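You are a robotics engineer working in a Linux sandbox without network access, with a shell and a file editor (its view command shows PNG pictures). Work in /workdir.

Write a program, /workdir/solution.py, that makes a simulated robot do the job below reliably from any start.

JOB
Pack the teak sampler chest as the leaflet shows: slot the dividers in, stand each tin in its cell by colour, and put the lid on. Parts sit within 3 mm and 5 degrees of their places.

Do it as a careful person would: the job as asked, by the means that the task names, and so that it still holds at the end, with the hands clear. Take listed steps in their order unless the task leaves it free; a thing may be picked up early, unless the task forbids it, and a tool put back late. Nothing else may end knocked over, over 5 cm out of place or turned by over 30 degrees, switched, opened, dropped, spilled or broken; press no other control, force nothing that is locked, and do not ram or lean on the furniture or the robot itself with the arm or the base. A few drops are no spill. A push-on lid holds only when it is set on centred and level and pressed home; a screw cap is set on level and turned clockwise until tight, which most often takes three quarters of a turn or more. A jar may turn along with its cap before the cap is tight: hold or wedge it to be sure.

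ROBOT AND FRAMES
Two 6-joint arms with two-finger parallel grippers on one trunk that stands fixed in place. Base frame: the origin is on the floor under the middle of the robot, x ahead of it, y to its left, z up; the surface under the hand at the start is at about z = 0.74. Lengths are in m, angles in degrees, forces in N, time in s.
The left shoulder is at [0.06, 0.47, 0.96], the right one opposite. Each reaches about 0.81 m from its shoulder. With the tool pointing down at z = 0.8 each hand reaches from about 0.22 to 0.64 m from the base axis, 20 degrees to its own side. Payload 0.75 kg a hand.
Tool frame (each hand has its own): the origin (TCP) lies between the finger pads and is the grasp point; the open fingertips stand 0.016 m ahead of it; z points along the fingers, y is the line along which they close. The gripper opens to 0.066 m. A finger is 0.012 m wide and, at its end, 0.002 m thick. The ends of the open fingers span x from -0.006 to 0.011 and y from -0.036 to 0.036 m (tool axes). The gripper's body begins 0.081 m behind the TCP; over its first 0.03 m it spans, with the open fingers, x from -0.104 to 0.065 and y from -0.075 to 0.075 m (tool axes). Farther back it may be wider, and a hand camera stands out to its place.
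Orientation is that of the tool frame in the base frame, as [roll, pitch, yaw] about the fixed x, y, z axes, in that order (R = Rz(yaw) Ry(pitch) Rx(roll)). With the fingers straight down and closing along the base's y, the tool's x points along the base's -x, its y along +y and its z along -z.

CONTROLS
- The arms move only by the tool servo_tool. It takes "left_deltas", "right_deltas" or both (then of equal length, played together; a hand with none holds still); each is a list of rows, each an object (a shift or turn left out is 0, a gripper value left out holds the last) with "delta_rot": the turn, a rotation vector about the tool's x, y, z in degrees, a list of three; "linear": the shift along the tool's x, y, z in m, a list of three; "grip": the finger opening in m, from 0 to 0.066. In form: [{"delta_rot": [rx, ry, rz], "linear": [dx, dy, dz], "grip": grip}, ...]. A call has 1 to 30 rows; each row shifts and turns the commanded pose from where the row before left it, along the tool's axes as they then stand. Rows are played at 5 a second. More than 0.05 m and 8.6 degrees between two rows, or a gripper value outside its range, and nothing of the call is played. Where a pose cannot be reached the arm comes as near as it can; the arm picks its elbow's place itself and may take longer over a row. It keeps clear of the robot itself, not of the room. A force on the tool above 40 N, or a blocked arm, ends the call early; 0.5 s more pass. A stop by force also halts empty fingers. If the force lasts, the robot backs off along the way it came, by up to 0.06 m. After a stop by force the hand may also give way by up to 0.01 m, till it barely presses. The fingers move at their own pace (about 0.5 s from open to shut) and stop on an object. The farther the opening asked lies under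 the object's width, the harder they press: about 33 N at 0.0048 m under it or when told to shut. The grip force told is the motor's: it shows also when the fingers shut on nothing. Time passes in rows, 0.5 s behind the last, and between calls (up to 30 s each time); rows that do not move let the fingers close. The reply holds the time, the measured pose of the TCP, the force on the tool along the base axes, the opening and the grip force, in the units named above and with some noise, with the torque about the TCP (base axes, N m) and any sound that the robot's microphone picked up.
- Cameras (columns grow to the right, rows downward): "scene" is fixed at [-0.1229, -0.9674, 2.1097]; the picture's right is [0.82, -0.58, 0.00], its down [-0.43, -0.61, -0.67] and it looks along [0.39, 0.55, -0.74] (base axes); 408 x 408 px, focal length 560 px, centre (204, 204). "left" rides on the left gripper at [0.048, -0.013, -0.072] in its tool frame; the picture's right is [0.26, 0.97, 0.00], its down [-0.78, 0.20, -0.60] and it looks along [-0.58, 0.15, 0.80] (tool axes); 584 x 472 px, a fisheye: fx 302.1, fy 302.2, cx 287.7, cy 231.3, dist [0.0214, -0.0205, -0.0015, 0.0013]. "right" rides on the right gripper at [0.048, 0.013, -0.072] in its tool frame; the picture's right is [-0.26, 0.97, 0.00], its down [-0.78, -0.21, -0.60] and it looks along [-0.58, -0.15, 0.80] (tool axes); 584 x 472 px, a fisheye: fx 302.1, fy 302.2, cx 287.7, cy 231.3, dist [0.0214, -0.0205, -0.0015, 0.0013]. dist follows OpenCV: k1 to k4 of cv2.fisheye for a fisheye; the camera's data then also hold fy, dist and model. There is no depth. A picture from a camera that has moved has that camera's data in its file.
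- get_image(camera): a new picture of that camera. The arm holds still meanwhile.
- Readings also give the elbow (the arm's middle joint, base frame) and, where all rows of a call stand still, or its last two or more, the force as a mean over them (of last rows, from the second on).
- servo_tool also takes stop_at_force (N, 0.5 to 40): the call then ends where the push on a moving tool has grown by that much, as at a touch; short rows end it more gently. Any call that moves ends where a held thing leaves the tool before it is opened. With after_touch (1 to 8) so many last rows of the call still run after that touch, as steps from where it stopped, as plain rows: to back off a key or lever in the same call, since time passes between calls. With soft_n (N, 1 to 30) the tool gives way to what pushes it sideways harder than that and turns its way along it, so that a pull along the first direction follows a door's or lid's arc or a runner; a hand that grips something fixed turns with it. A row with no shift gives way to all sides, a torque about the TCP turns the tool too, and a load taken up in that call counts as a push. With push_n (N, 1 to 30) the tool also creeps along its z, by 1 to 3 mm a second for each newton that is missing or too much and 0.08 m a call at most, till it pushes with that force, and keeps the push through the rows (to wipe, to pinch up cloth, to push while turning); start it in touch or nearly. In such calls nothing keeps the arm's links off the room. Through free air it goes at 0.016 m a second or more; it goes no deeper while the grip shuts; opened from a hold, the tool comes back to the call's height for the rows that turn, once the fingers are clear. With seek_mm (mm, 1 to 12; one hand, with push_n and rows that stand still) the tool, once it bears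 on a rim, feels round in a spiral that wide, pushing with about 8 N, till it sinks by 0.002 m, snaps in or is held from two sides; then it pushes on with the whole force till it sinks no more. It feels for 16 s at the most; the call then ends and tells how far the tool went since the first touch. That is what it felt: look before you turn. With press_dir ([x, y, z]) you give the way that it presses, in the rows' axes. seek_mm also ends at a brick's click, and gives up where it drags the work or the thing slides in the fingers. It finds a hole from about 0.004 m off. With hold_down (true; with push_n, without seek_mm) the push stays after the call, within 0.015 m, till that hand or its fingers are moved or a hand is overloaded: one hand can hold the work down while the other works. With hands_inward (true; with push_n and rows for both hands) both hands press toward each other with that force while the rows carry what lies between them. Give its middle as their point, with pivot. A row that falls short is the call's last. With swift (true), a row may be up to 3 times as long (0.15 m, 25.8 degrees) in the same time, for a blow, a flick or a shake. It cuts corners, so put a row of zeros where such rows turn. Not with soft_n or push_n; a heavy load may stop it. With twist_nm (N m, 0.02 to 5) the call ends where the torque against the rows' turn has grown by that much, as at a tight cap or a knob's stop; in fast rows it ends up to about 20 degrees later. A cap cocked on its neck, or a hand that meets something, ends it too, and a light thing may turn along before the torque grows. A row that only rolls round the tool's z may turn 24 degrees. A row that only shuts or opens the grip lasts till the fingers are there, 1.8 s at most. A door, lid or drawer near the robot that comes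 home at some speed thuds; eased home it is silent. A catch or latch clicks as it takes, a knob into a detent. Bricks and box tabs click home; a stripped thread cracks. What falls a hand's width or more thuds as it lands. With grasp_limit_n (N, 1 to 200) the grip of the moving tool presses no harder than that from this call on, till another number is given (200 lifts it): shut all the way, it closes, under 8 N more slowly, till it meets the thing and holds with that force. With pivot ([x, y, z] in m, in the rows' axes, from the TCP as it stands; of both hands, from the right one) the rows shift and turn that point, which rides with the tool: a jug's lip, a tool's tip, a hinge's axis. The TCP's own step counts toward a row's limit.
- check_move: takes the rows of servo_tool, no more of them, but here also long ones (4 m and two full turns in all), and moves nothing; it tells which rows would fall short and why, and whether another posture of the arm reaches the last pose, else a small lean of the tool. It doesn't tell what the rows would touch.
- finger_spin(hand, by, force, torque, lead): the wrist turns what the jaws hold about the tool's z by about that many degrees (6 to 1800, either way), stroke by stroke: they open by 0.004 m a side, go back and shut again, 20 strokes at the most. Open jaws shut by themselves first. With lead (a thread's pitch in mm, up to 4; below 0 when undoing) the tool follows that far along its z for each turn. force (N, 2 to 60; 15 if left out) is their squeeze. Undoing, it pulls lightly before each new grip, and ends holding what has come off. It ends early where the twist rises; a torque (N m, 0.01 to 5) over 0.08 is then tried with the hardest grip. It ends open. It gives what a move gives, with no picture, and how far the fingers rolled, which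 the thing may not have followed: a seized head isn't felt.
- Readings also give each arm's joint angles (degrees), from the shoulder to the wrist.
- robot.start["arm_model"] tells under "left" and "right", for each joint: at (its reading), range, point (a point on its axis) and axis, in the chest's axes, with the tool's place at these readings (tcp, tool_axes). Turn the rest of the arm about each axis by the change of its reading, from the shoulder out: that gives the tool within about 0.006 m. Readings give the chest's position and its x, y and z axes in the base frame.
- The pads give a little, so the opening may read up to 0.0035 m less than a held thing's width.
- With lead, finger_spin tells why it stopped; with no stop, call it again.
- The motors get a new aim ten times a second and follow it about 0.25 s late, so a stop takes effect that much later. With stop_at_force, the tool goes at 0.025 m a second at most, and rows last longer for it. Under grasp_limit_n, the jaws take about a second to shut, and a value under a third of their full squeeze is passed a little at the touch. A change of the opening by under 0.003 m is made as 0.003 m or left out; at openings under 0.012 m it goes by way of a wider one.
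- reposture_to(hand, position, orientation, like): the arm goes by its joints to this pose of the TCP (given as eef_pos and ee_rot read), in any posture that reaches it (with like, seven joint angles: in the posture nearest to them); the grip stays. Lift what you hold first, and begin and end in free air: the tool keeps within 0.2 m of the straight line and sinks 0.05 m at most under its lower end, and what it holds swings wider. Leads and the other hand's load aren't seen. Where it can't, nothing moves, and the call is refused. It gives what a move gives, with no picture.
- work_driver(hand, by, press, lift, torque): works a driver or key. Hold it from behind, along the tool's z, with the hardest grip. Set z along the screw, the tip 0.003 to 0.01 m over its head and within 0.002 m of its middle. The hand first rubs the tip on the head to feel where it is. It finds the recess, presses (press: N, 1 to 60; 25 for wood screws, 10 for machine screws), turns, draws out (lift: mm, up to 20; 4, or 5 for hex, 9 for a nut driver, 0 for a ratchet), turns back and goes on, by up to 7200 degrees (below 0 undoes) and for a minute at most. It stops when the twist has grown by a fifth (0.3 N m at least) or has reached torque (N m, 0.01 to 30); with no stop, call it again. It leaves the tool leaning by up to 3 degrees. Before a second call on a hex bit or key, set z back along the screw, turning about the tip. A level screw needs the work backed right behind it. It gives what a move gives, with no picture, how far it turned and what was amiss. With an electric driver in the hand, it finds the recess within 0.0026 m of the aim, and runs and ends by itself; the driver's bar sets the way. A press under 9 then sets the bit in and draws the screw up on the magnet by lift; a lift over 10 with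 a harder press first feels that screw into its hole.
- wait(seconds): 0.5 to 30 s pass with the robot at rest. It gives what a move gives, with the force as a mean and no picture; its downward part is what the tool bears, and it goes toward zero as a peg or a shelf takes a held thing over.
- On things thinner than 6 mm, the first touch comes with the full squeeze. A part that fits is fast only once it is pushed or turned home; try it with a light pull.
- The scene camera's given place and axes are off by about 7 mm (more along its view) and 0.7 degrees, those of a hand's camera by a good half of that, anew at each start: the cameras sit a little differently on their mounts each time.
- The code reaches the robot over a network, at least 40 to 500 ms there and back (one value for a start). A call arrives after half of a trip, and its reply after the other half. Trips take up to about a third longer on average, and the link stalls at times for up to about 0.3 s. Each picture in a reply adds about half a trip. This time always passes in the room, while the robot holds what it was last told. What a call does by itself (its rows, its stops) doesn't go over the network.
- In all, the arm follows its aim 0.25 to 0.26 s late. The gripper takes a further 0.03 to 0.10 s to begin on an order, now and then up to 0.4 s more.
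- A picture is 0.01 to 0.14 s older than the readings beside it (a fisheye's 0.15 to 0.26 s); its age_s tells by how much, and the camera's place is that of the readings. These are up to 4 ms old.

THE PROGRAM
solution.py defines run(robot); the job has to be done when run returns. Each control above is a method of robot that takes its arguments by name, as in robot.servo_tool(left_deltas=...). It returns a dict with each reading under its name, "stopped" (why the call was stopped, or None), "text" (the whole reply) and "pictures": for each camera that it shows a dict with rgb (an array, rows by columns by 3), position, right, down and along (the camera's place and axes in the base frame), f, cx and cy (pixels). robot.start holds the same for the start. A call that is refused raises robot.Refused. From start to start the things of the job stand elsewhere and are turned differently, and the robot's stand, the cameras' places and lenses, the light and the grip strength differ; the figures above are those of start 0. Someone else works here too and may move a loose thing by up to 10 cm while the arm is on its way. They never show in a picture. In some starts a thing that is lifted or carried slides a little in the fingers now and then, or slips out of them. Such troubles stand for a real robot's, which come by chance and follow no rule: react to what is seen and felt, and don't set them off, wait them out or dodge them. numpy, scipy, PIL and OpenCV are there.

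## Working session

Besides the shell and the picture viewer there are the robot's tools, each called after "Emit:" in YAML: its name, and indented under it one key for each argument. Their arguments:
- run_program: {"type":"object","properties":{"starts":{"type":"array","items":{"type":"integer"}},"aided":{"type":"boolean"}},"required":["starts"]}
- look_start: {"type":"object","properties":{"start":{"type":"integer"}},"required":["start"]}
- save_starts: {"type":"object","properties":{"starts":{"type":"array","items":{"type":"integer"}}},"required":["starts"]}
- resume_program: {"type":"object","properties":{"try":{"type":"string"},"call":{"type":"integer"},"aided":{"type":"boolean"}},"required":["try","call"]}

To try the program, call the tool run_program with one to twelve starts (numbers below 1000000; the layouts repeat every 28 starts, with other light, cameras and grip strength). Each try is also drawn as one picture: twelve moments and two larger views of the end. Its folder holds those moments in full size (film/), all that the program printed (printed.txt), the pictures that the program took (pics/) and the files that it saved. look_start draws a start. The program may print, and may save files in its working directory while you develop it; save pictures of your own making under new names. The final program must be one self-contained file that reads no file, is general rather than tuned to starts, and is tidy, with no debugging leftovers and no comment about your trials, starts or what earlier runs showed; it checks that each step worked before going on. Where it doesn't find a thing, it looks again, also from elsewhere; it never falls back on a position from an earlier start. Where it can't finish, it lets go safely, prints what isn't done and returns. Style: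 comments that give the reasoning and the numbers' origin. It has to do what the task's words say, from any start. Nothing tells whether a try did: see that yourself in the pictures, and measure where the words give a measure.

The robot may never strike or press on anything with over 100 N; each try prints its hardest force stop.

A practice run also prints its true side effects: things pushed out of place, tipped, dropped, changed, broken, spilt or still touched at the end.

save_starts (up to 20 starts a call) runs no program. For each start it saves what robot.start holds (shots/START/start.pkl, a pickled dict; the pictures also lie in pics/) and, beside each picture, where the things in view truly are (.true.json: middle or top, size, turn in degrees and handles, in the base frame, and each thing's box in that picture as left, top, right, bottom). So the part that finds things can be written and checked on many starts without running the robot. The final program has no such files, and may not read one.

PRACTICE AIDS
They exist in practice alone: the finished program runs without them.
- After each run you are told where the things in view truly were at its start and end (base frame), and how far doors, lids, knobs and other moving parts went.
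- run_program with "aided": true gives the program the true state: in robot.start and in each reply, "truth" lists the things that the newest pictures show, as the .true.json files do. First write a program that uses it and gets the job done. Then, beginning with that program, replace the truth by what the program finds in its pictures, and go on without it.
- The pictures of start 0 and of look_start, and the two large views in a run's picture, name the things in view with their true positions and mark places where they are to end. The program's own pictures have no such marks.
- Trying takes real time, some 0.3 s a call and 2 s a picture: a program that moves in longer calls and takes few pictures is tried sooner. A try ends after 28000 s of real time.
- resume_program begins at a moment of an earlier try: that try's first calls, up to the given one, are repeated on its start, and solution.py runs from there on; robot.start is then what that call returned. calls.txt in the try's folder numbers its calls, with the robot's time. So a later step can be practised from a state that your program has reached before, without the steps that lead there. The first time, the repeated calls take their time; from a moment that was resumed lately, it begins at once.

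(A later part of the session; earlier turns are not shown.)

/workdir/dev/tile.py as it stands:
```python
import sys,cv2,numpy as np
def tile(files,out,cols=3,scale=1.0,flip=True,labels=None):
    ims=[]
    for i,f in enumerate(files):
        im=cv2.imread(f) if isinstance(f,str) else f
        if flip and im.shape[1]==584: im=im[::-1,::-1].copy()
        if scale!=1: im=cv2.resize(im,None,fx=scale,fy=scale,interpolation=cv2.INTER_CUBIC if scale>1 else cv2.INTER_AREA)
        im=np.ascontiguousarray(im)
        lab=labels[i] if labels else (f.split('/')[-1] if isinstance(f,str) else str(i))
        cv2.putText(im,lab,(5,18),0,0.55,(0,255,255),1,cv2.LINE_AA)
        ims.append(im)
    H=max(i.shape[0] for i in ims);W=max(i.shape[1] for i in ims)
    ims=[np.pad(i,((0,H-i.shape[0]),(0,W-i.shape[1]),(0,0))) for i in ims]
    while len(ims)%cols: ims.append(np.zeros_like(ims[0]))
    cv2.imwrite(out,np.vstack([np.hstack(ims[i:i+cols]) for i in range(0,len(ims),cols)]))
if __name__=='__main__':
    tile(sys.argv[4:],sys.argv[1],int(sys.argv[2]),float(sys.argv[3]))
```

View /workdir/out/t.png

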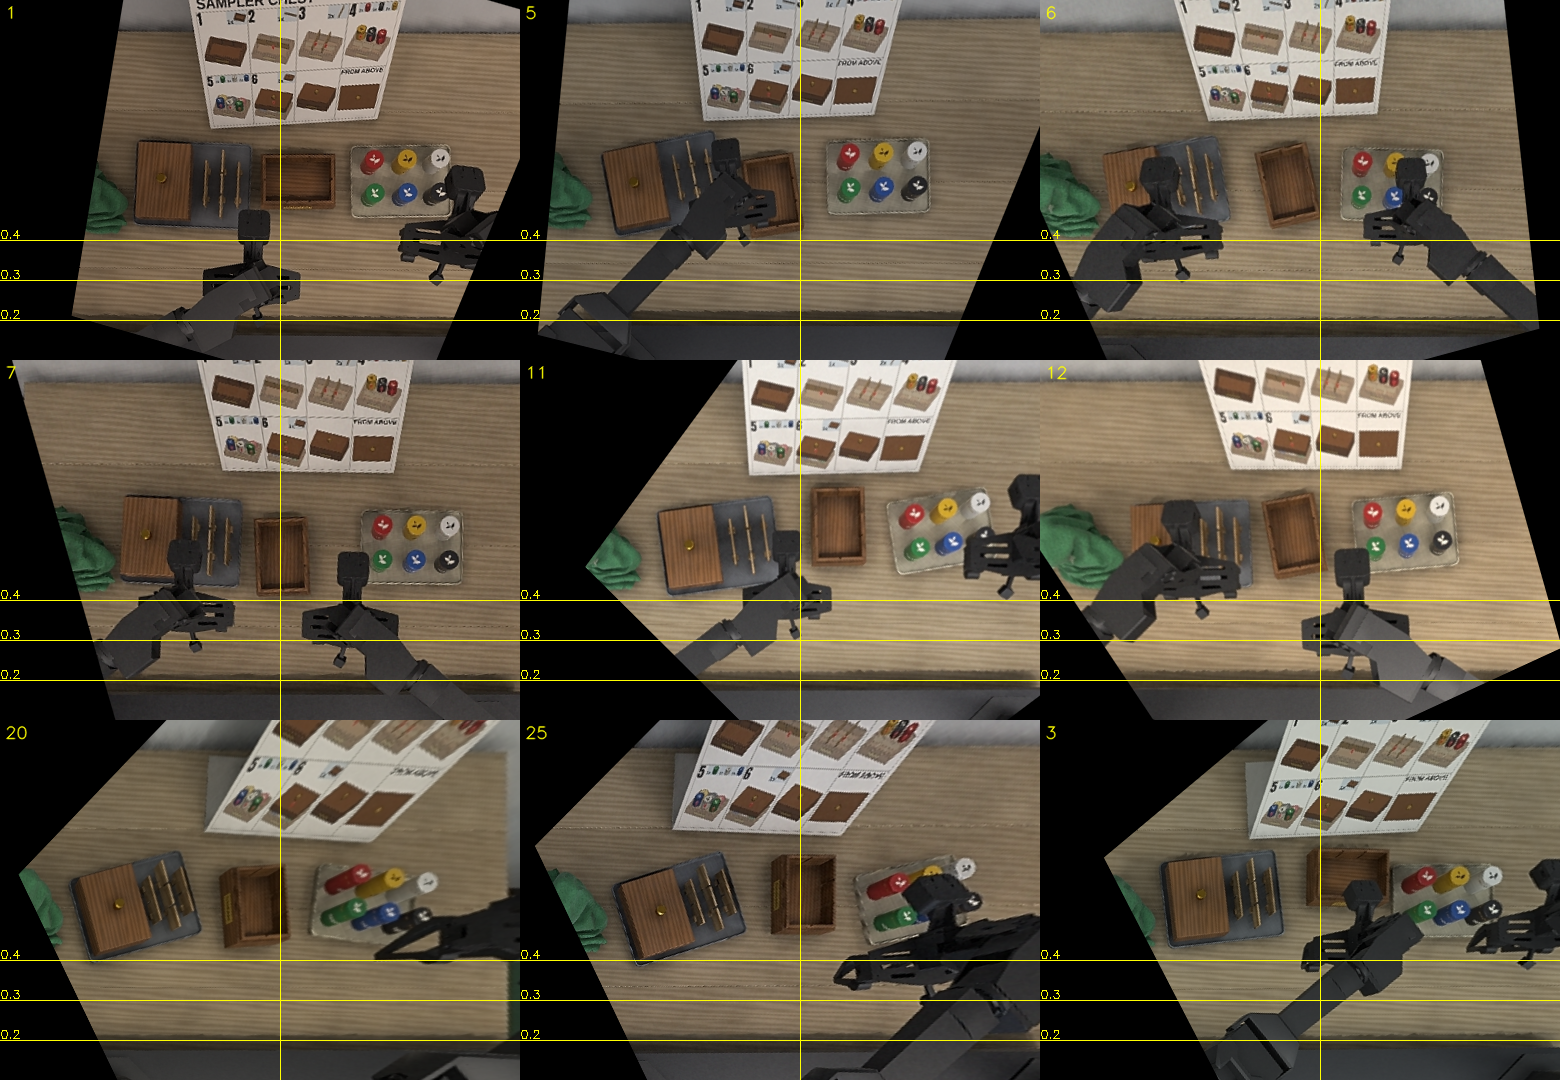

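```bash
cd /workdir; cat > dev/lib0.py <<'E'
import numpy as np, pickle, time
from scipy.spatial.transform import Rotation as Rot
LOG=[]
def pose(r,h):
    return np.array(r[h+'_eef_pos']), Rot.from_euler('xyz',r[h+'_ee_rot'],degrees=True).as_matrix()
def down(yaw,pitch=0):
    return (Rot.from_euler('z',yaw,degrees=True)*Rot.from_euler('y',-pitch,degrees=True)).as_matrix()@np.diag([-1.,1,-1])
class A:
    def __init__(s,robot):
        s.robot=robot; st=robot.start; s.last=st
        s.cmd={h:pose(st,h) for h in ('left','right')}
        s.T={t['name']:t for t in st.get('truth',[])}
    def path(s,h,pts,grip=None,quiet=False,step=0.03,**kw):
        rows=[]
        p0,R0=s.cmd[h]
        for p,R in pts:
            p=np.array(p,float)
            rv=Rot.from_matrix(R0.T@R).as_rotvec()
            n=int(max(1,np.ceil(np.linalg.norm(p-p0)/step),np.ceil(np.degrees(np.linalg.norm(rv))/8)))
            Rc=R0
            for i in range(n):
                row={'linear':(Rc.T@(p-p0)/n).tolist(),'delta_rot':np.degrees(rv/n).tolist()}
                if grip is not None: row['grip']=grip
                rows.append(row); Rc=Rc@Rot.from_rotvec(rv/n).as_matrix()
            p0,R0=p,R
        for k in range(0,len(rows),30):
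            r=s.robot.servo_tool(**{h+'_deltas':rows[k:k+30]},**kw)
        s.cmd[h]=(p,R); s.last=r
        pm,Rm=pose(r,h)
        if not quiet: print(h[0],p.round(4),'err',((pm-p)*1000).round(1),'rot',np.degrees(Rot.from_matrix(Rm@R.T).as_rotvec()).round(1),r['stopped'],r['time'],r[h+'_contact_force'],r[h+'_grip_width'],r[h+'_grasp_force'],[k+str(r[k]) for k in r if 'reach' in k or 'sound' in k])
        LOG.append(('move',h,(p,R),r))
        for t in r.get('truth',[]): s.T[t['name']]=t
        return r
    def move(s,h,p,R,grip=None,**kw): return s.path(h,[(p,R)],grip,**kw)
    def pic(s,h):
        r=s.robot.get_image(camera=h); LOG.append(('pic',h,s.last,r))
        for t in r.get('truth',[]): s.T[t['name']]=t
        return r
    def save(s): pickle.dump(LOG,open('log.pkl','wb'))
E
cat dev/lib0.py > solution.py; cat >> solution.py <<'E'
def run(robot):
    a=A(robot)
    a.move('left',[0.33,0.25,1.0],down(0))
    p=np.array([0.33,-0.05,0.85]);R=down(0)
    a.move('right',p,R)
    for ax in range(3):
        print('axis',ax)
        for sg in (1,-1):
            for i in range(6):
                p=p.copy();p[ax]+=sg*0.0012
                a.move('right',p,R)
    print('dither')
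    for d in ([0.002,0,0],[0,0.001,0],[0,0,-0.002],[-0.001,-0.001,0],[0,0,0.001]):
        p=p+d
        pts=[]
        for i,amp in enumerate([8,-7,6,-5,4,-3,2,-1,0]):
            pts.append((p+amp*1e-3*np.array([0.7,0.1,0.7]),R))
        a.path('right',pts)
    a.move('right',[0.50,-0.115,0.86],down(0),grip=0.05); a.pic('right')
    a.move('right',[0.52,-0.115,0.82],down(0)); a.pic('right')
    a.move('right',[0.52,-0.115,0.785],down(0)); a.pic('right')
    a.move('right',[0.52,-0.115,0.785],down(0),grip=0.0); a.pic('right')
    a.move('right',[0.52,-0.115,0.80],down(0)); a.pic('right'); print(a.T['teak chest'])
    a.move('right',[0.30,-0.085,0.80],down(0),step=0.015); a.pic('right'); print(a.T['teak chest'])
    a.move('right',[0.30,-0.085,0.785],down(0),step=0.005); a.pic('right'); print(a.T['teak chest'])
    a.move('right',[0.30,-0.085,0.785],down(0),grip=0.04)
    a.move('right',[0.30,-0.085,0.88],down(0),grip=0.066); a.pic('right');print(a.T['teak chest'])
    c=np.array(a.T['teak chest']['centre'])
    for yaw,dx,z,pit in [(0,0,0.88,0),(0,0,0.84,0),(0,0,0.82,0),(0,0.03,0.84,-25),(45,0,0.83,0),(90,0,0.83,0),(135,0,0.83,0),(180,0,0.83,0),(-45,0,0.83,0),(-90,0,0.83,0)]:
        if yaw==-45: a.move('right',c*[1,1,0]+[0,0,0.85],down(60))
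        a.move('right',c*[1,1,0]+[dx,0,z],down(yaw,pit)); a.pic('right')
    a.move('right',[0.3,-0.2,0.95],down(0))
    a.save()
E
```

```text
(no output)
```

Emit:
run_program:
  starts: [1]
  aided: true

```text
start 1: the program ran to its end; ended at 101 s after 82 calls; force stops 0; side effects: none; picture: runs/005_start1/film.png
truly, at the start (base frame, m): teak chest middle [0.55, -0.03, 0.764], turned -89.0 degrees; long divider middle [0.541, 0.156, 0.76], turned -2.0 degrees; short divider middle [0.542, 0.196, 0.76], turned -2.0 degrees; short divider middle [0.539, 0.116, 0.76], turned -2.0 degrees; ginger tin middle [0.596, -0.288, 0.773], turned -55.0 degrees; smoked tin middle [0.518, -0.368, 0.773], turned -89.0 degrees; rosella tin middle [0.594, -0.21, 0.773], turned -72.0 degrees; oolong tin middle [0.516, -0.29, 0.773], turned -106.0 degrees; jasmine tin middle [0.598, -0.366, 0.773], turned -38.0 degrees; pandan tin middle [0.514, -0.212, 0.773], turned -123.0 degrees; teak lid middle [0.546, 0.297, 0.775], turned -2.0 degrees; tin tray middle [0.556, -0.289, 0.746], turned -89.0 degrees; woodwork tray middle [0.544, 0.231, 0.747], turned -92.0 degrees
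truly, at the end (base frame, m): teak chest middle [0.354, -0.014, 0.764], turned -100.0 degrees; long divider middle [0.541, 0.156, 0.76], turned -2.0 degrees; short divider middle [0.542, 0.196, 0.76], turned -2.0 degrees; short divider middle [0.539, 0.116, 0.76], turned -2.0 degrees; ginger tin middle [0.596, -0.288, 0.773], turned -55.0 degrees; smoked tin middle [0.518, -0.368, 0.773], turned -89.0 degrees; rosella tin middle [0.594, -0.21, 0.773], turned -72.0 degrees; oolong tin middle [0.516, -0.29, 0.773], turned -106.0 degrees; jasmine tin middle [0.598, -0.366, 0.773], turned -38.0 degrees; pandan tin middle [0.514, -0.212, 0.773], turned -123.0 degrees; teak lid middle [0.546, 0.297, 0.775], turned -2.0 degrees; woodwork tray middle [0.544, 0.231, 0.747], turned -92.0 degrees; tin tray middle [0.556, -0.289, 0.746], turned -89.0 degrees; green t-shirt middle [0.517, 0.503, 0.777], its own corners (two of the hem, then the upper outer ends) [[0.507, 0.419, 0.742], [0.489, 0.51, 0.742], [0.618, 0.519, 0.741], [0.442, 0.445, 0.741]], the middle of its top edge [0.586, 0.591, 0.747], 17% lying open
[-2.0, -0.9, -2.3] 0.0118 28.1 []
{'name': 'teak chest', 'centre': [0.555, -0.036, 0.764], 'size': [0.182, 0.128, 0.048], 'yaw': -96.0, 'tilt': 0, 'foot_top_z': [0.74, 0.788]}
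r [ 0.3   -0.085  0.8  ] err [  4.8  -5.7 -11.4] rot [-1.5  0.6 -1.6] None 65.2 [7.3, 7.9, -4.3] 0.0141 27.8 []
{'name': 'teak chest', 'centre': [0.364, -0.024, 0.765], 'size': [0.182, 0.128, 0.048], 'yaw': -107.0, 'tilt': 1, 'foot_top_z': [0.74, 0.79]}
r [ 0.3   -0.085  0.785] err [ 4.6 -2.7  1.9] rot [-0.5  0.  -1.4] None 67.2 [1.3, -3.5, 5.4] 0.0118 27.9 []
{'name': 'teak chest', 'centre': [0.356, -0.013, 0.764], 'size': [0.182, 0.128, 0.048], 'yaw': -100.0, 'tilt': 0, 'foot_top_z': [0.74, 0.788]}
r [ 0.3   -0.085  0.785] err [3.4 0.8 1.9] rot [ 0.1 -0.4 -0.2] None 68.8 [2.0, 3.4, 1.9] 0.0397 0.1 []
r [ 0.3   -0.085  0.88 ] err [ -1.3  -4.9 -16.3] rot [-1.8  0.7  0. ] None 70.3 [-0.6, -0.9, -3.7] 0.0656 0.1 []
{'name': 'teak chest', 'centre': [0.354, -0.014, 0.764], 'size': [0.182, 0.128, 0.048], 'yaw': -100.0, 'tilt': 0, 'foot_top_z': [0.74, 0.788]}
r [ 0.354 -0.014  0.88 ] err [-2.1 -1.   1. ] rot [-0.1 -0.3  0.1] None 72.1 [-7.9, -10.7, -1.8] 0.0656 0.0 []
r [ 0.354 -0.014  0.84 ] err [0.9 2.2 5.8] rot [ 0.2 -0.6  0.1] None 73.7 [1.3, 2.9, 3.6] 0.0656 0.0 []
r [ 0.354 -0.014  0.82 ] err [1.7 3.4 6.8] rot [ 0.3 -0.6  0.1] None 75.1 [1.6, 2.2, 3.6] 0.0656 0.0 []
r [ 0.384 -0.014  0.84 ] err [-4.6  0.1 -2. ] rot [-0.1 -3.5 -0.1] None 77.0 [-5.9, -7.1, 0.9] 0.0656 0.0 ['right hand out of reach, approached as far as the arm canrow 4 (row 4: joint 2 at its end (1 is at the shoulder); short by 0.006 m and 3.0 degrees)']
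r [ 0.354 -0.014  0.83 ] err [ -4.2  -4.6 -21.6] rot [-1.9 -2.  -0.5] None 79.6 [8.1, 12.0, -3.1] 0.0656 0.1 []
r [ 0.354 -0.014  0.83 ] err [ -5.1  -5.4 -21.7] rot [-1.5 -2.6 -0.3] None 82.0 [7.2, 11.5, -2.0] 0.0656 0.0 []
r [ 0.354 -0.014  0.83 ] err [ -5.2  -5.5 -21.3] rot [-1.6 -2.6 -0.5] None 84.3 [1.6, 3.1, -3.6] 0.0656 0.0 []
r [ 0.354 -0.014  0.83 ] err [ -5.   -5.2 -20.6] rot [-1.5 -2.7 -0.4] None 86.7 [5.3, 8.7, -2.4] 0.0656 0.1 []
r [ 0.354 -0.014  0.85 ] err [ -6.4  -6.3 -24.5] rot [-2.1 -2.4  0. ] None 91.1 [1.1, 0.1, -4.2] 0.0656 0.1 []
r [ 0.354 -0.014  0.83 ] err [-3.9 -1.3 -7.4] rot [-0.3 -3.3  0.2] None 94.7 [4.0, 6.0, 1.8] 0.0656 0.0 []
r [ 0.354 -0.014  0.83 ] err [-4.2 -1.4 -7.8] rot [-0.3 -3.2  0.4] None 97.0 [1.3, 2.7, -0.5] 0.0656 0.0 []
r [ 0.3  -0.2   0.95] err [-10.    1.1 -13.1] rot [-0.5 -3.  -0.2] None 100.6 [5.4, 6.8, -0.8] 0.0656 0.0 []
```

```bash
cd /workdir; head -52 runs/005_start1/printed.txt; cd runs/005_start1/pics; ls *right.png | tr '\n' ' '; python3 ../../../dev/tile.py /workdir/out/t.png 3 1 $(ls *right.png | sed -n '3,5p;10,12p;15,16p;18p')
```

```text
l [0.33 0.25 1.  ] err [ 1.2 -2.8 -3.5] rot [ 0.2  0.9 -0.2] None 2.1 [6.8, -5.4, 1.7] 0.0659 0.1 []
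r [ 0.33 -0.05  0.85] err [ 2.  -3.1  2.8] rot [-0.5  0.2 -0.2] None 4.8 [-5.1, -8.0, 0.0] 0.0659 0.1 []
axis 0
r [ 0.3312 -0.05    0.85  ] err [ 1.3 -2.2  1.4] rot [-0.5  0.2 -0.2] None 5.8 [-4.5, -8.7, 1.3] 0.0659 0.0 []
r [ 0.3324 -0.05    0.85  ] err [ 0.6 -1.5  1.6] rot [-0.4  0.1 -0.2] None 6.8 [-5.5, -8.8, 0.1] 0.0659 0.2 []
r [ 0.3336 -0.05    0.85  ] err [-0.4 -1.2  1.7] rot [-0.4  0.1 -0.2] None 7.8 [-6.5, -8.6, 0.8] 0.0659 0.1 []
r [ 0.3348 -0.05    0.85  ] err [-0.4 -0.4  2.1] rot [-0.2  0.  -0.2] None 8.8 [-6.6, -8.8, 0.2] 0.0659 0.0 []
r [ 0.336 -0.05   0.85 ] err [-0.4 -0.5  1.9] rot [-0.3 -0.1 -0.1] None 9.8 [-4.5, -7.9, 1.3] 0.0659 0.1 []
r [ 0.3372 -0.05    0.85  ] err [-1.3 -0.4  1.9] rot [-0.2 -0.1 -0.1] None 10.8 [-5.5, -7.7, 1.3] 0.0659 0.1 []
r [ 0.336 -0.05   0.85 ] err [ 0.1 -0.3  1.9] rot [-0.2 -0.2 -0.2] None 11.7 [-4.8, -7.2, 0.9] 0.0659 0.1 []
r [ 0.3348 -0.05    0.85  ] err [ 1.3 -0.1  2. ] rot [-0.1 -0.2 -0.2] None 12.7 [-1.5, -0.8, 1.9] 0.0659 0.0 []
r [ 0.3336 -0.05    0.85  ] err [2.5 0.  1.8] rot [-0.1 -0.2 -0.2] None 13.7 [0.7, 0.4, 2.5] 0.0659 0.2 []
r [ 0.3324 -0.05    0.85  ] err [3.1 0.5 1.4] rot [-0.1 -0.2 -0.2] None 14.6 [0.6, 0.1, 1.3] 0.0659 0.2 []
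r [ 0.3312 -0.05    0.85  ] err [3.3 0.4 0.9] rot [-0.2 -0.2 -0.2] None 15.6 [2.9, 4.3, 2.1] 0.0659 0.1 []
r [ 0.33 -0.05  0.85] err [ 2.4  0.1 -0.8] rot [-0.3 -0.1 -0.2] None 16.6 [2.8, 4.4, 1.2] 0.0659 0.0 []
axis 1
r [ 0.33   -0.0488  0.85  ] err [ 2.3 -1.4 -1.4] rot [-0.4 -0.1 -0.2] None 17.6 [-1.8, -2.3, -0.1] 0.0659 0.1 []
r [ 0.33   -0.0476  0.85  ] err [ 1.9 -2.3 -1.4] rot [-0.4 -0.1 -0.2] None 18.6 [-4.5, -7.0, -1.0] 0.0659 0.0 []
r [ 0.33   -0.0464  0.85  ] err [ 0.9 -2.3 -0.5] rot [-0.4 -0.1 -0.2] None 19.5 [-4.7, -7.7, -0.7] 0.0659 0.1 []
r [ 0.33   -0.0452  0.85  ] err [ 0.8 -2.   0.8] rot [-0.2 -0.2 -0.2] None 20.5 [-5.3, -8.9, 0.6] 0.0659 0.0 []
r [ 0.33  -0.044  0.85 ] err [ 1.3 -1.5  1.7] rot [-0.1 -0.2 -0.2] None 21.4 [-5.4, -10.3, -0.1] 0.0659 0.1 []
r [ 0.33   -0.0428  0.85  ] err [ 1.4 -2.4  1.7] rot [-0.1 -0.3 -0.2] None 22.4 [-5.4, -9.3, 0.5] 0.0659 0.0 []
r [ 0.33  -0.044  0.85 ] err [ 1.4 -1.1  1.8] rot [-0.1 -0.3 -0.2] None 23.4 [-1.3, -1.8, 1.9] 0.0659 0.0 []
r [ 0.33   -0.0452  0.85  ] err [1.3 0.1 1.6] rot [-0.1 -0.3 -0.2] None 24.4 [2.3, 3.0, 2.3] 0.0659 0.1 []
r [ 0.33   -0.0464  0.85  ] err [1.2 1.2 1.4] rot [-0.1 -0.3 -0.2] None 25.3 [0.6, 2.5, 1.5] 0.0659 0.0 []
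r [ 0.33   -0.0476  0.85  ] err [0.8 1.9 0.3] rot [-0.2 -0.2 -0.2] None 26.3 [3.3, 4.4, 2.0] 0.0659 0.0 []
r [ 0.33   -0.0488  0.85  ] err [ 0.1  0.8 -2.5] rot [-0.5  0.  -0.2] None 27.3 [2.9, 5.8, 2.5] 0.0659 0.1 []
r [ 0.33 -0.05  0.85] err [ 0.6  1.4 -2.6] rot [-0.5  0.  -0.2] None 28.3 [3.2, 5.6, 0.5] 0.0659 0.0 []
axis 2
r [ 0.33   -0.05    0.8512] err [ 0.4  0.9 -4.2] rot [-0.6  0.  -0.2] None 29.2 [4.0, 6.8, 0.7] 0.0659 0.0 []
r [ 0.33   -0.05    0.8524] err [ 0.3  0.7 -5.6] rot [-0.6  0.  -0.2] None 30.2 [1.4, 2.4, -1.1] 0.0659 0.1 []
r [ 0.33   -0.05    0.8536] err [ 0.8 -0.2 -6.8] rot [-0.7  0.1 -0.2] None 31.2 [0.8, 1.3, -0.9] 0.0659 0.1 []
r [ 0.33   -0.05    0.8548] err [ 0.8 -0.3 -7.9] rot [-0.8  0.1 -0.2] None 32.2 [2.6, 3.8, -2.4] 0.0659 0.1 []
r [ 0.33  -0.05   0.856] err [-0.2 -1.5 -9.1] rot [-1.1  0.3 -0.2] None 33.1 [-0.2, -0.2, -2.6] 0.0659 0.0 []
r [ 0.33   -0.05    0.8572] err [ -0.1  -1.5 -10.1] rot [-1.1  0.3 -0.2] None 34.1 [1.4, 1.3, -3.0] 0.0659 0.0 []
r [ 0.33  -0.05   0.856] err [-0.1 -1.5 -8.7] rot [-1.1  0.3 -0.2] None 35.1 [2.1, 1.4, -0.9] 0.0659 0.0 []
r [ 0.33   -0.05    0.8548] err [-0.1 -1.5 -7.4] rot [-1.1  0.3 -0.2] None 36.0 [1.5, 2.3, -1.1] 0.0659 0.0 []
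r [ 0.33   -0.05    0.8536] err [ 0.1 -1.1 -6.1] rot [-0.9  0.2 -0.2] None 37.0 [2.5, 3.2, 0.4] 0.0659 0.3 []
r [ 0.33   -0.05    0.8524] err [ 0.2 -1.  -4.9] rot [-0.9  0.2 -0.2] None 38.0 [1.7, 1.2, 0.0] 0.0659 0.0 []
r [ 0.33   -0.05    0.8512] err [ 0.9 -0.2 -3.7] rot [-0.7  0.1 -0.2] None 39.0 [3.5, 4.5, -0.1] 0.0659 0.1 []
r [ 0.33 -0.05  0.85] err [ 1.   0.  -2.6] rot [-0.6  0.  -0.2] None 39.9 [2.3, 3.0, 0.5] 0.0659 0.1 []
dither
r [ 0.332 -0.05   0.85 ] err [ 1.  -0.5 -2. ] rot [-0.5 -0.1 -0.1] None 42.5 [1.0, 1.8, 0.5] 0.0659 0.1 []
r [ 0.332 -0.049  0.85 ] err [ 1.9 -0.5 -0.9] rot [-0.3 -0.2 -0.1] None 45.1 [0.0, 0.4, 1.2] 0.0659 0.1 []
r [ 0.332 -0.049  0.848] err [ 1.3 -0.4 -0.1] rot [-0.3 -0.2 -0.2] None 47.6 [0.5, 0.0, 0.7] 0.0659 0.1 []
r [ 0.331 -0.05   0.848] err [ 0.3 -0.8 -2.5] rot [-0.6  0.  -0.1] None 50.2 [-1.9, -0.7, -0.3] 0.0659 0.1 []
r [ 0.331 -0.05   0.849] err [ 0.6 -1.3 -3.3] rot [-0.6  0.  -0.1] None 52.8 [-1.5, -3.5, 0.7] 0.0659 0.1 []
r [ 0.5   -0.115  0.86 ] err [-1.  -0.1  2. ] rot [-0.1 -0.2 -0.1] None 55.0 [-12.4, -9.9, -0.5] 0.0499 0.1 []
r [ 0.52  -0.115  0.82 ] err [-2.4 -0.3  2.6] rot [-0.4  0.2 -0.2] None 56.5 [-13.5, -10.4, 1.0] 0.0499 0.0 []
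r [ 0.52  -0.115  0.785] err [1.7 2.6 7.5] rot [ 0.2 -0.5 -0.2] None 58.1 [1.6, 2.7, 2.5] 0.0499 0.0 []
r [ 0.52  -0.115  0.785] err [1.4 2.1 6. ] rot [ 0.2 -0.3  0.4] None 59.7 [-7.4, -5.0, 4.2] 0.0118 27.8 []
r [ 0.52  -0.115  0.8  ] err [-1.9 -0.2 -8.7] rot [-0.5  0.7  0. ] None 61.1 [-2.0, -0.9, -2.3] 0.0118 28.1 []
000_right.png 054_right.png 056_right.png 059_right.png 061_right.png 063_right.png 066_right.png 068_right.png 072_right.png 074_right.png 076_right.png 078_right.png 081_right.png 083_right.png 086_right.png 088_right.png 090_right.png 094_right.png 097_right.png 
```

View /workdir/out/t.png

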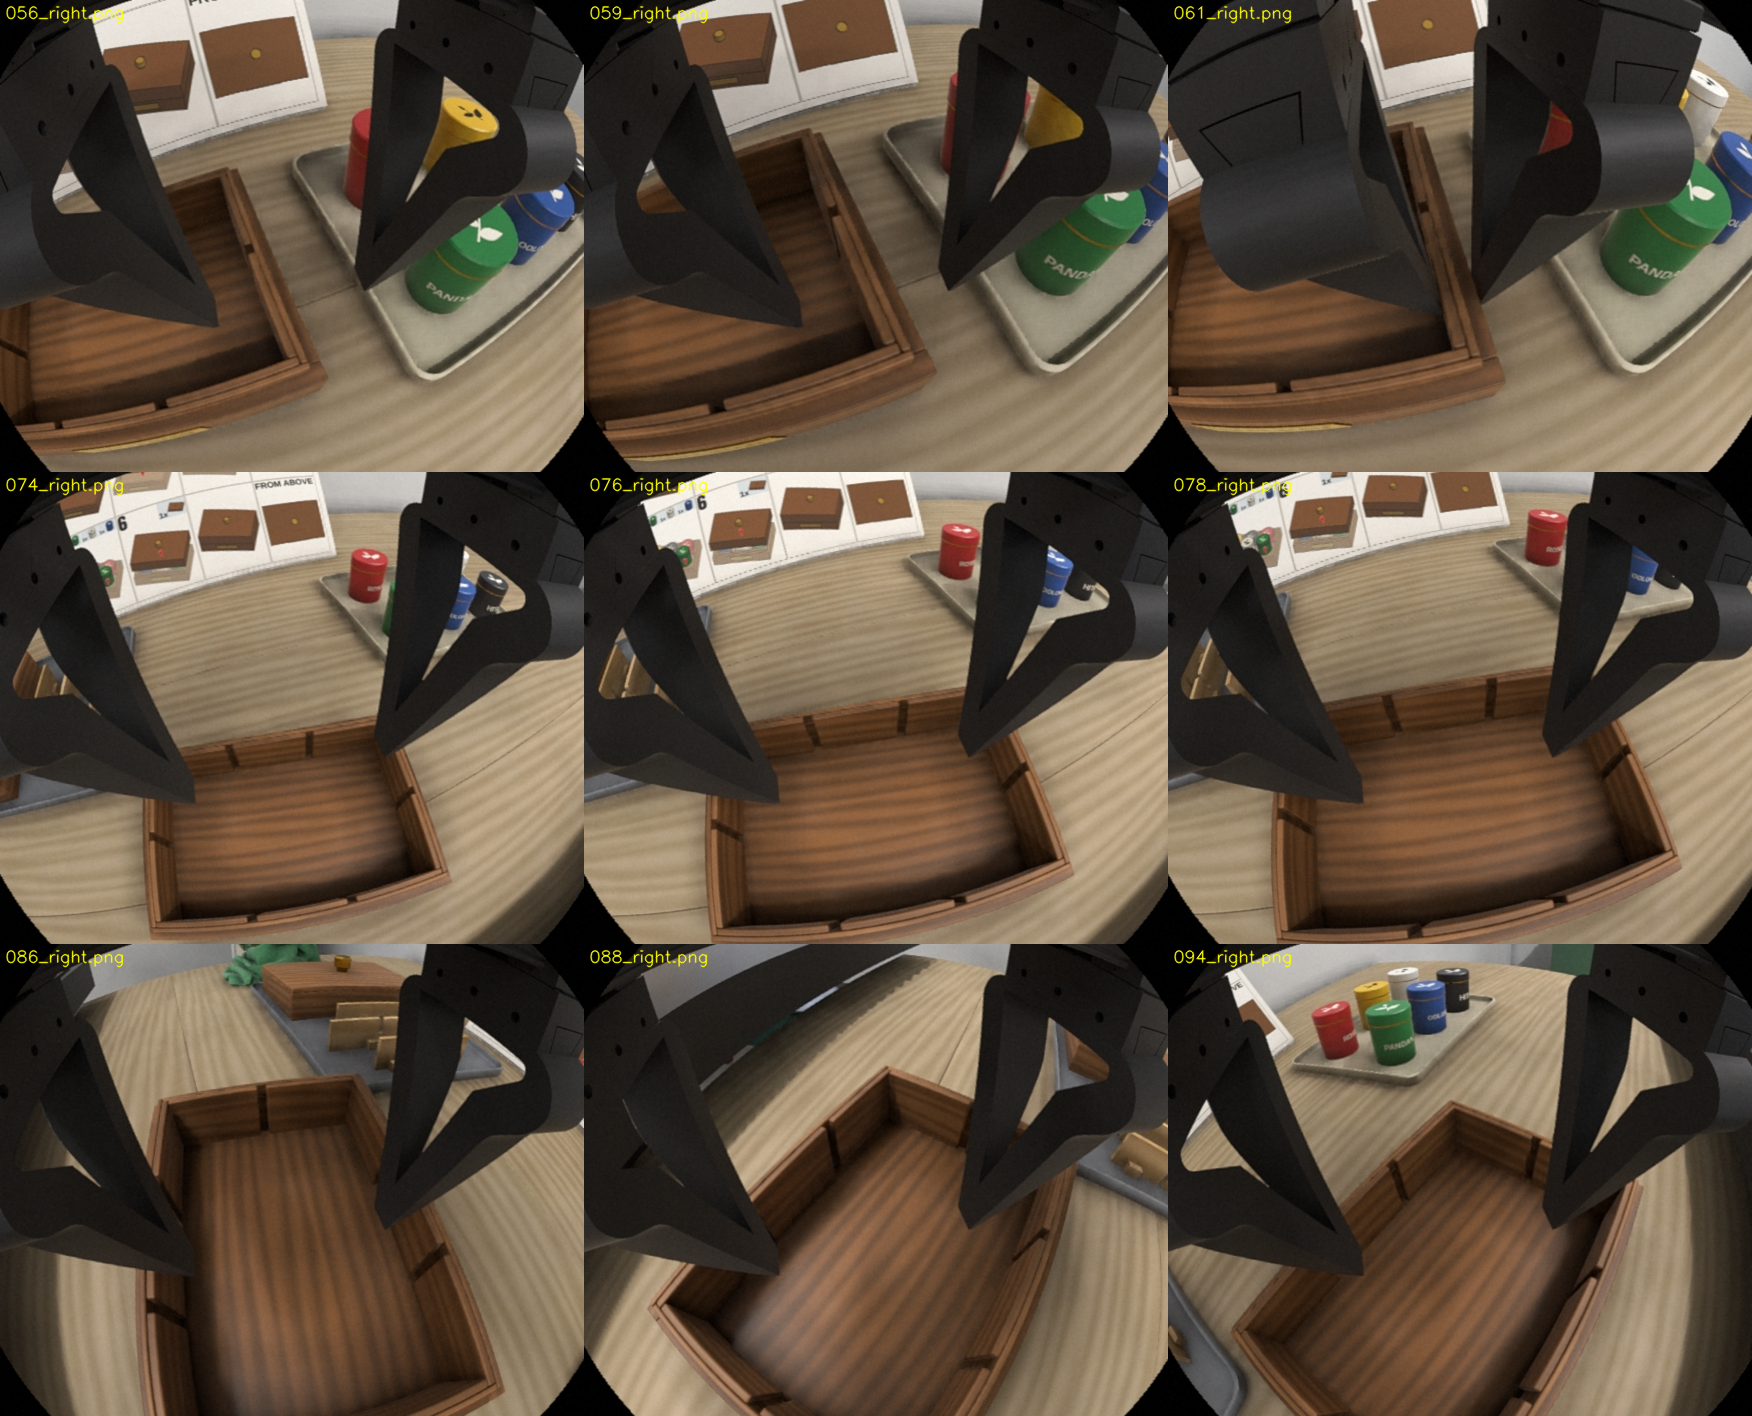

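```bash
cd /workdir; cat > dev/crop.py <<'E'
import sys,cv2,numpy as np
sys.path.insert(0,'/workdir/dev')
from tile import tile
# args: out cols scale  file:x0,y0,x1,y1 ... (in flipped picture)
ims=[];lab=[]
for a in sys.argv[4:]:
    f,b=a.split(':');x0,y0,x1,y1=map(int,b.split(','))
    im=cv2.imread(f)
    if im.shape[1]==584: im=im[::-1,::-1]
    c=im[y0:y1,x0:x1].astype(float)
    c=(255*(c/255)**0.75*1.15).clip(0,255).astype('u1')
    ims.append(c);lab.append(f.split('/')[-1])
tile(ims,sys.argv[1],int(sys.argv[2]),float(sys.argv[3]),flip=False,labels=lab)
E
P=runs/005_start1/pics; Q=runs/004_start1/pics; python3 dev/crop.py out/t.png 2 4 $P/059_right.png:180,290,380,450 $P/086_right.png:150,110,350,270 $P/088_right.png:380,250,580,410 $Q/030_left.png:190,130,440,340
```

```text
(no output)
```

View /workdir/out/t.png

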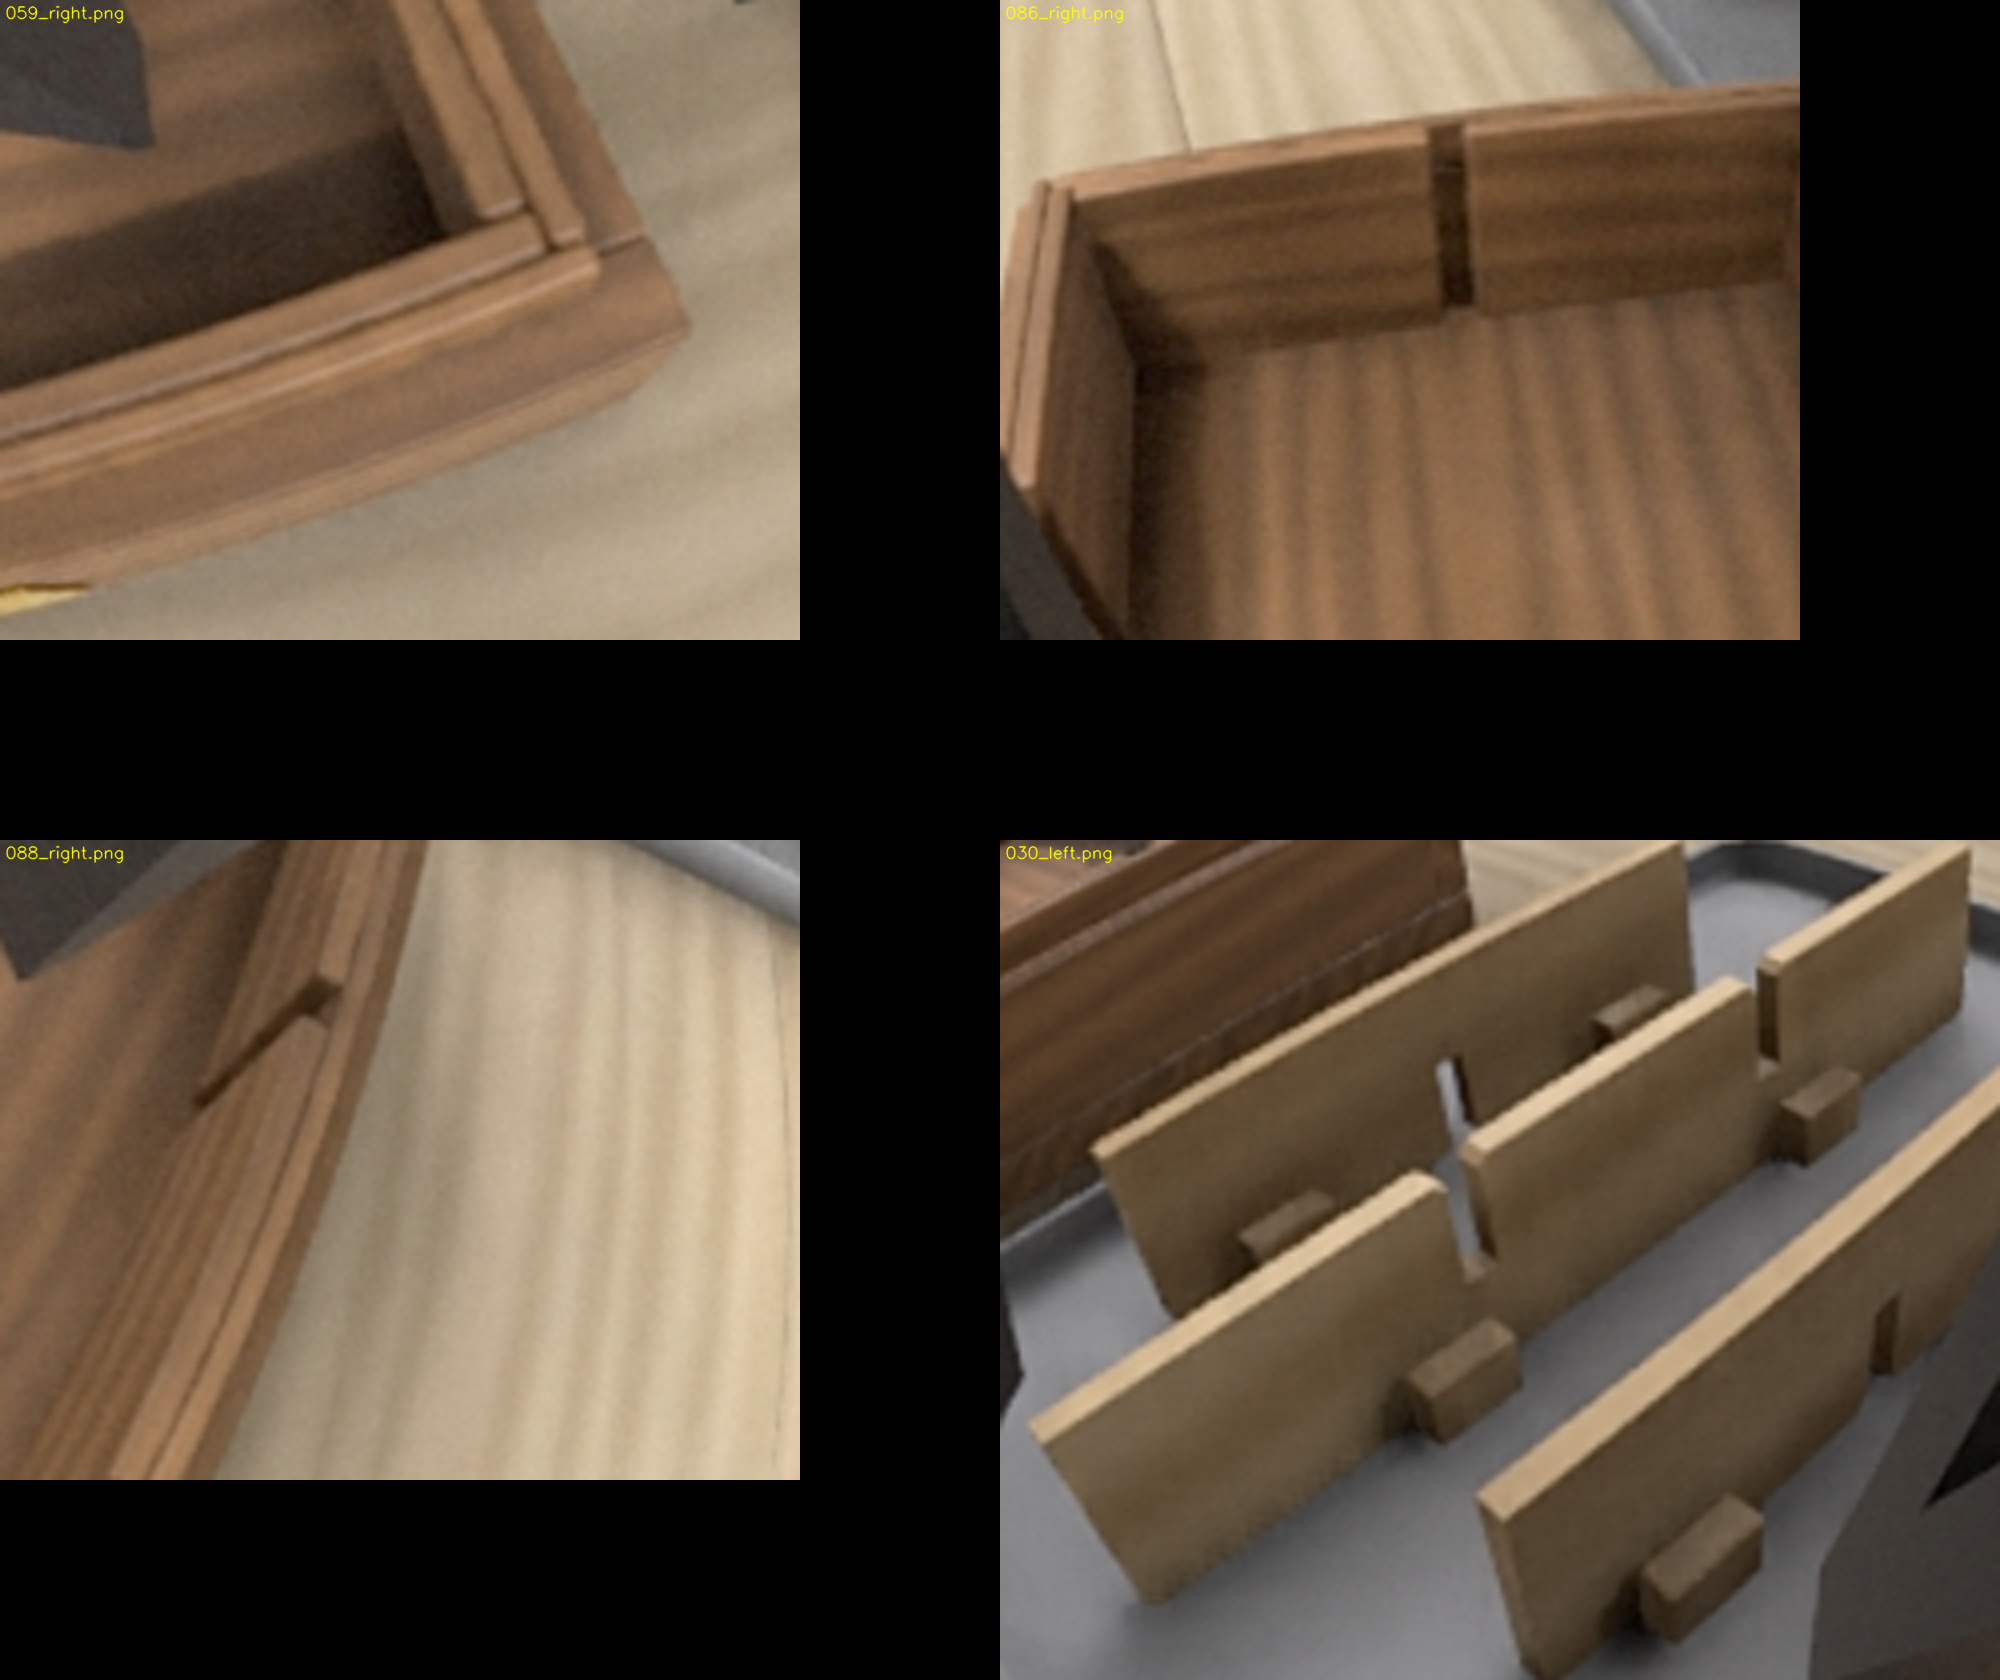

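Emit:
save_starts:
  starts: [29,58,87,116,145,1003,2007,3011,4019,5023,60001,70002,80003,90004,100005,200006,300007,400008,500009,600010]

```text
shots/29: start.pkl, pics/000_scene.true.json, pics/000_right.true.json, pics/000_left.true.json
shots/58: start.pkl, pics/000_scene.true.json, pics/000_right.true.json, pics/000_left.true.json
shots/87: start.pkl, pics/000_scene.true.json, pics/000_right.true.json, pics/000_left.true.json
shots/116: start.pkl, pics/000_scene.true.json, pics/000_right.true.json, pics/000_left.true.json
shots/145: start.pkl, pics/000_scene.true.json, pics/000_right.true.json, pics/000_left.true.json
shots/1003: start.pkl, pics/000_scene.true.json, pics/000_right.true.json, pics/000_left.true.json
shots/2007: start.pkl, pics/000_scene.true.json, pics/000_right.true.json, pics/000_left.true.json
shots/3011: start.pkl, pics/000_scene.true.json, pics/000_right.true.json, pics/000_left.true.json
shots/4019: start.pkl, pics/000_scene.true.json, pics/000_right.true.json, pics/000_left.true.json
shots/5023: start.pkl, pics/000_scene.true.json, pics/000_right.true.json, pics/000_left.true.json
shots/60001: start.pkl, pics/000_scene.true.json, pics/000_right.true.json, pics/000_left.true.json
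shots/70002: start.pkl, pics/000_scene.true.json, pics/000_right.true.json, pics/000_left.true.json
shots/80003: start.pkl, pics/000_scene.true.json, pics/000_right.true.json, pics/000_left.true.json
shots/90004: start.pkl, pics/000_scene.true.json, pics/000_right.true.json, pics/000_left.true.json
shots/100005: start.pkl, pics/000_scene.true.json, pics/000_right.true.json, pics/000_left.true.json
shots/200006: start.pkl, pics/000_scene.true.json, pics/000_right.true.json, pics/000_left.true.json
shots/300007: start.pkl, pics/000_scene.true.json, pics/000_right.true.json, pics/000_left.true.json
shots/400008: start.pkl, pics/000_scene.true.json, pics/000_right.true.json, pics/000_left.true.json
shots/500009: start.pkl, pics/000_scene.true.json, pics/000_right.true.json, pics/000_left.true.json
shots/600010: start.pkl, pics/000_scene.true.json, pics/000_right.true.json, pics/000_left.true.json
```

```bash
cd /workdir; cat > dev/leaf.py <<'E'
import pickle,numpy as np,cv2,json,sys,os
sys.path.insert(0,'dev')
from tile import tile
def load(s): return pickle.load(open(f'/workdir/shots/{s}/start.pkl','rb'))
ims=[];SS=sorted(int(s) for s in os.listdir('shots'))
for s in SS:
    p=load(s)['pictures']['scene']
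    c=[x for x in json.load(open(f'shots/{s}/pics/000_scene.true.json'))['things'] if x['name']=='teak chest']
    y=c[0]['centre'][1]+0.02 if c else 0
    T,Y=np.meshgrid(np.arange(0.31,-0.02,-0.002),np.arange(y+0.26,y-0.26,-0.002),indexing='ij')
    P=np.stack([0.705+T*0.42,Y,0.74+T*0.9],-1)-p['position']
    z=P@p['along'];u=p['cx']+p['f']*(P@p['right'])/z;v=p['cy']+p['f']*(P@p['down'])/z
    ims.append(cv2.remap(p['rgb'],u.astype('f4'),v.astype('f4'),cv2.INTER_CUBIC)[...,::-1].copy())
tile(ims,'out/t.png',6,1,labels=[str(s) for s in SS])
E
python3 dev/leaf.py
```

```text
(no output)
```

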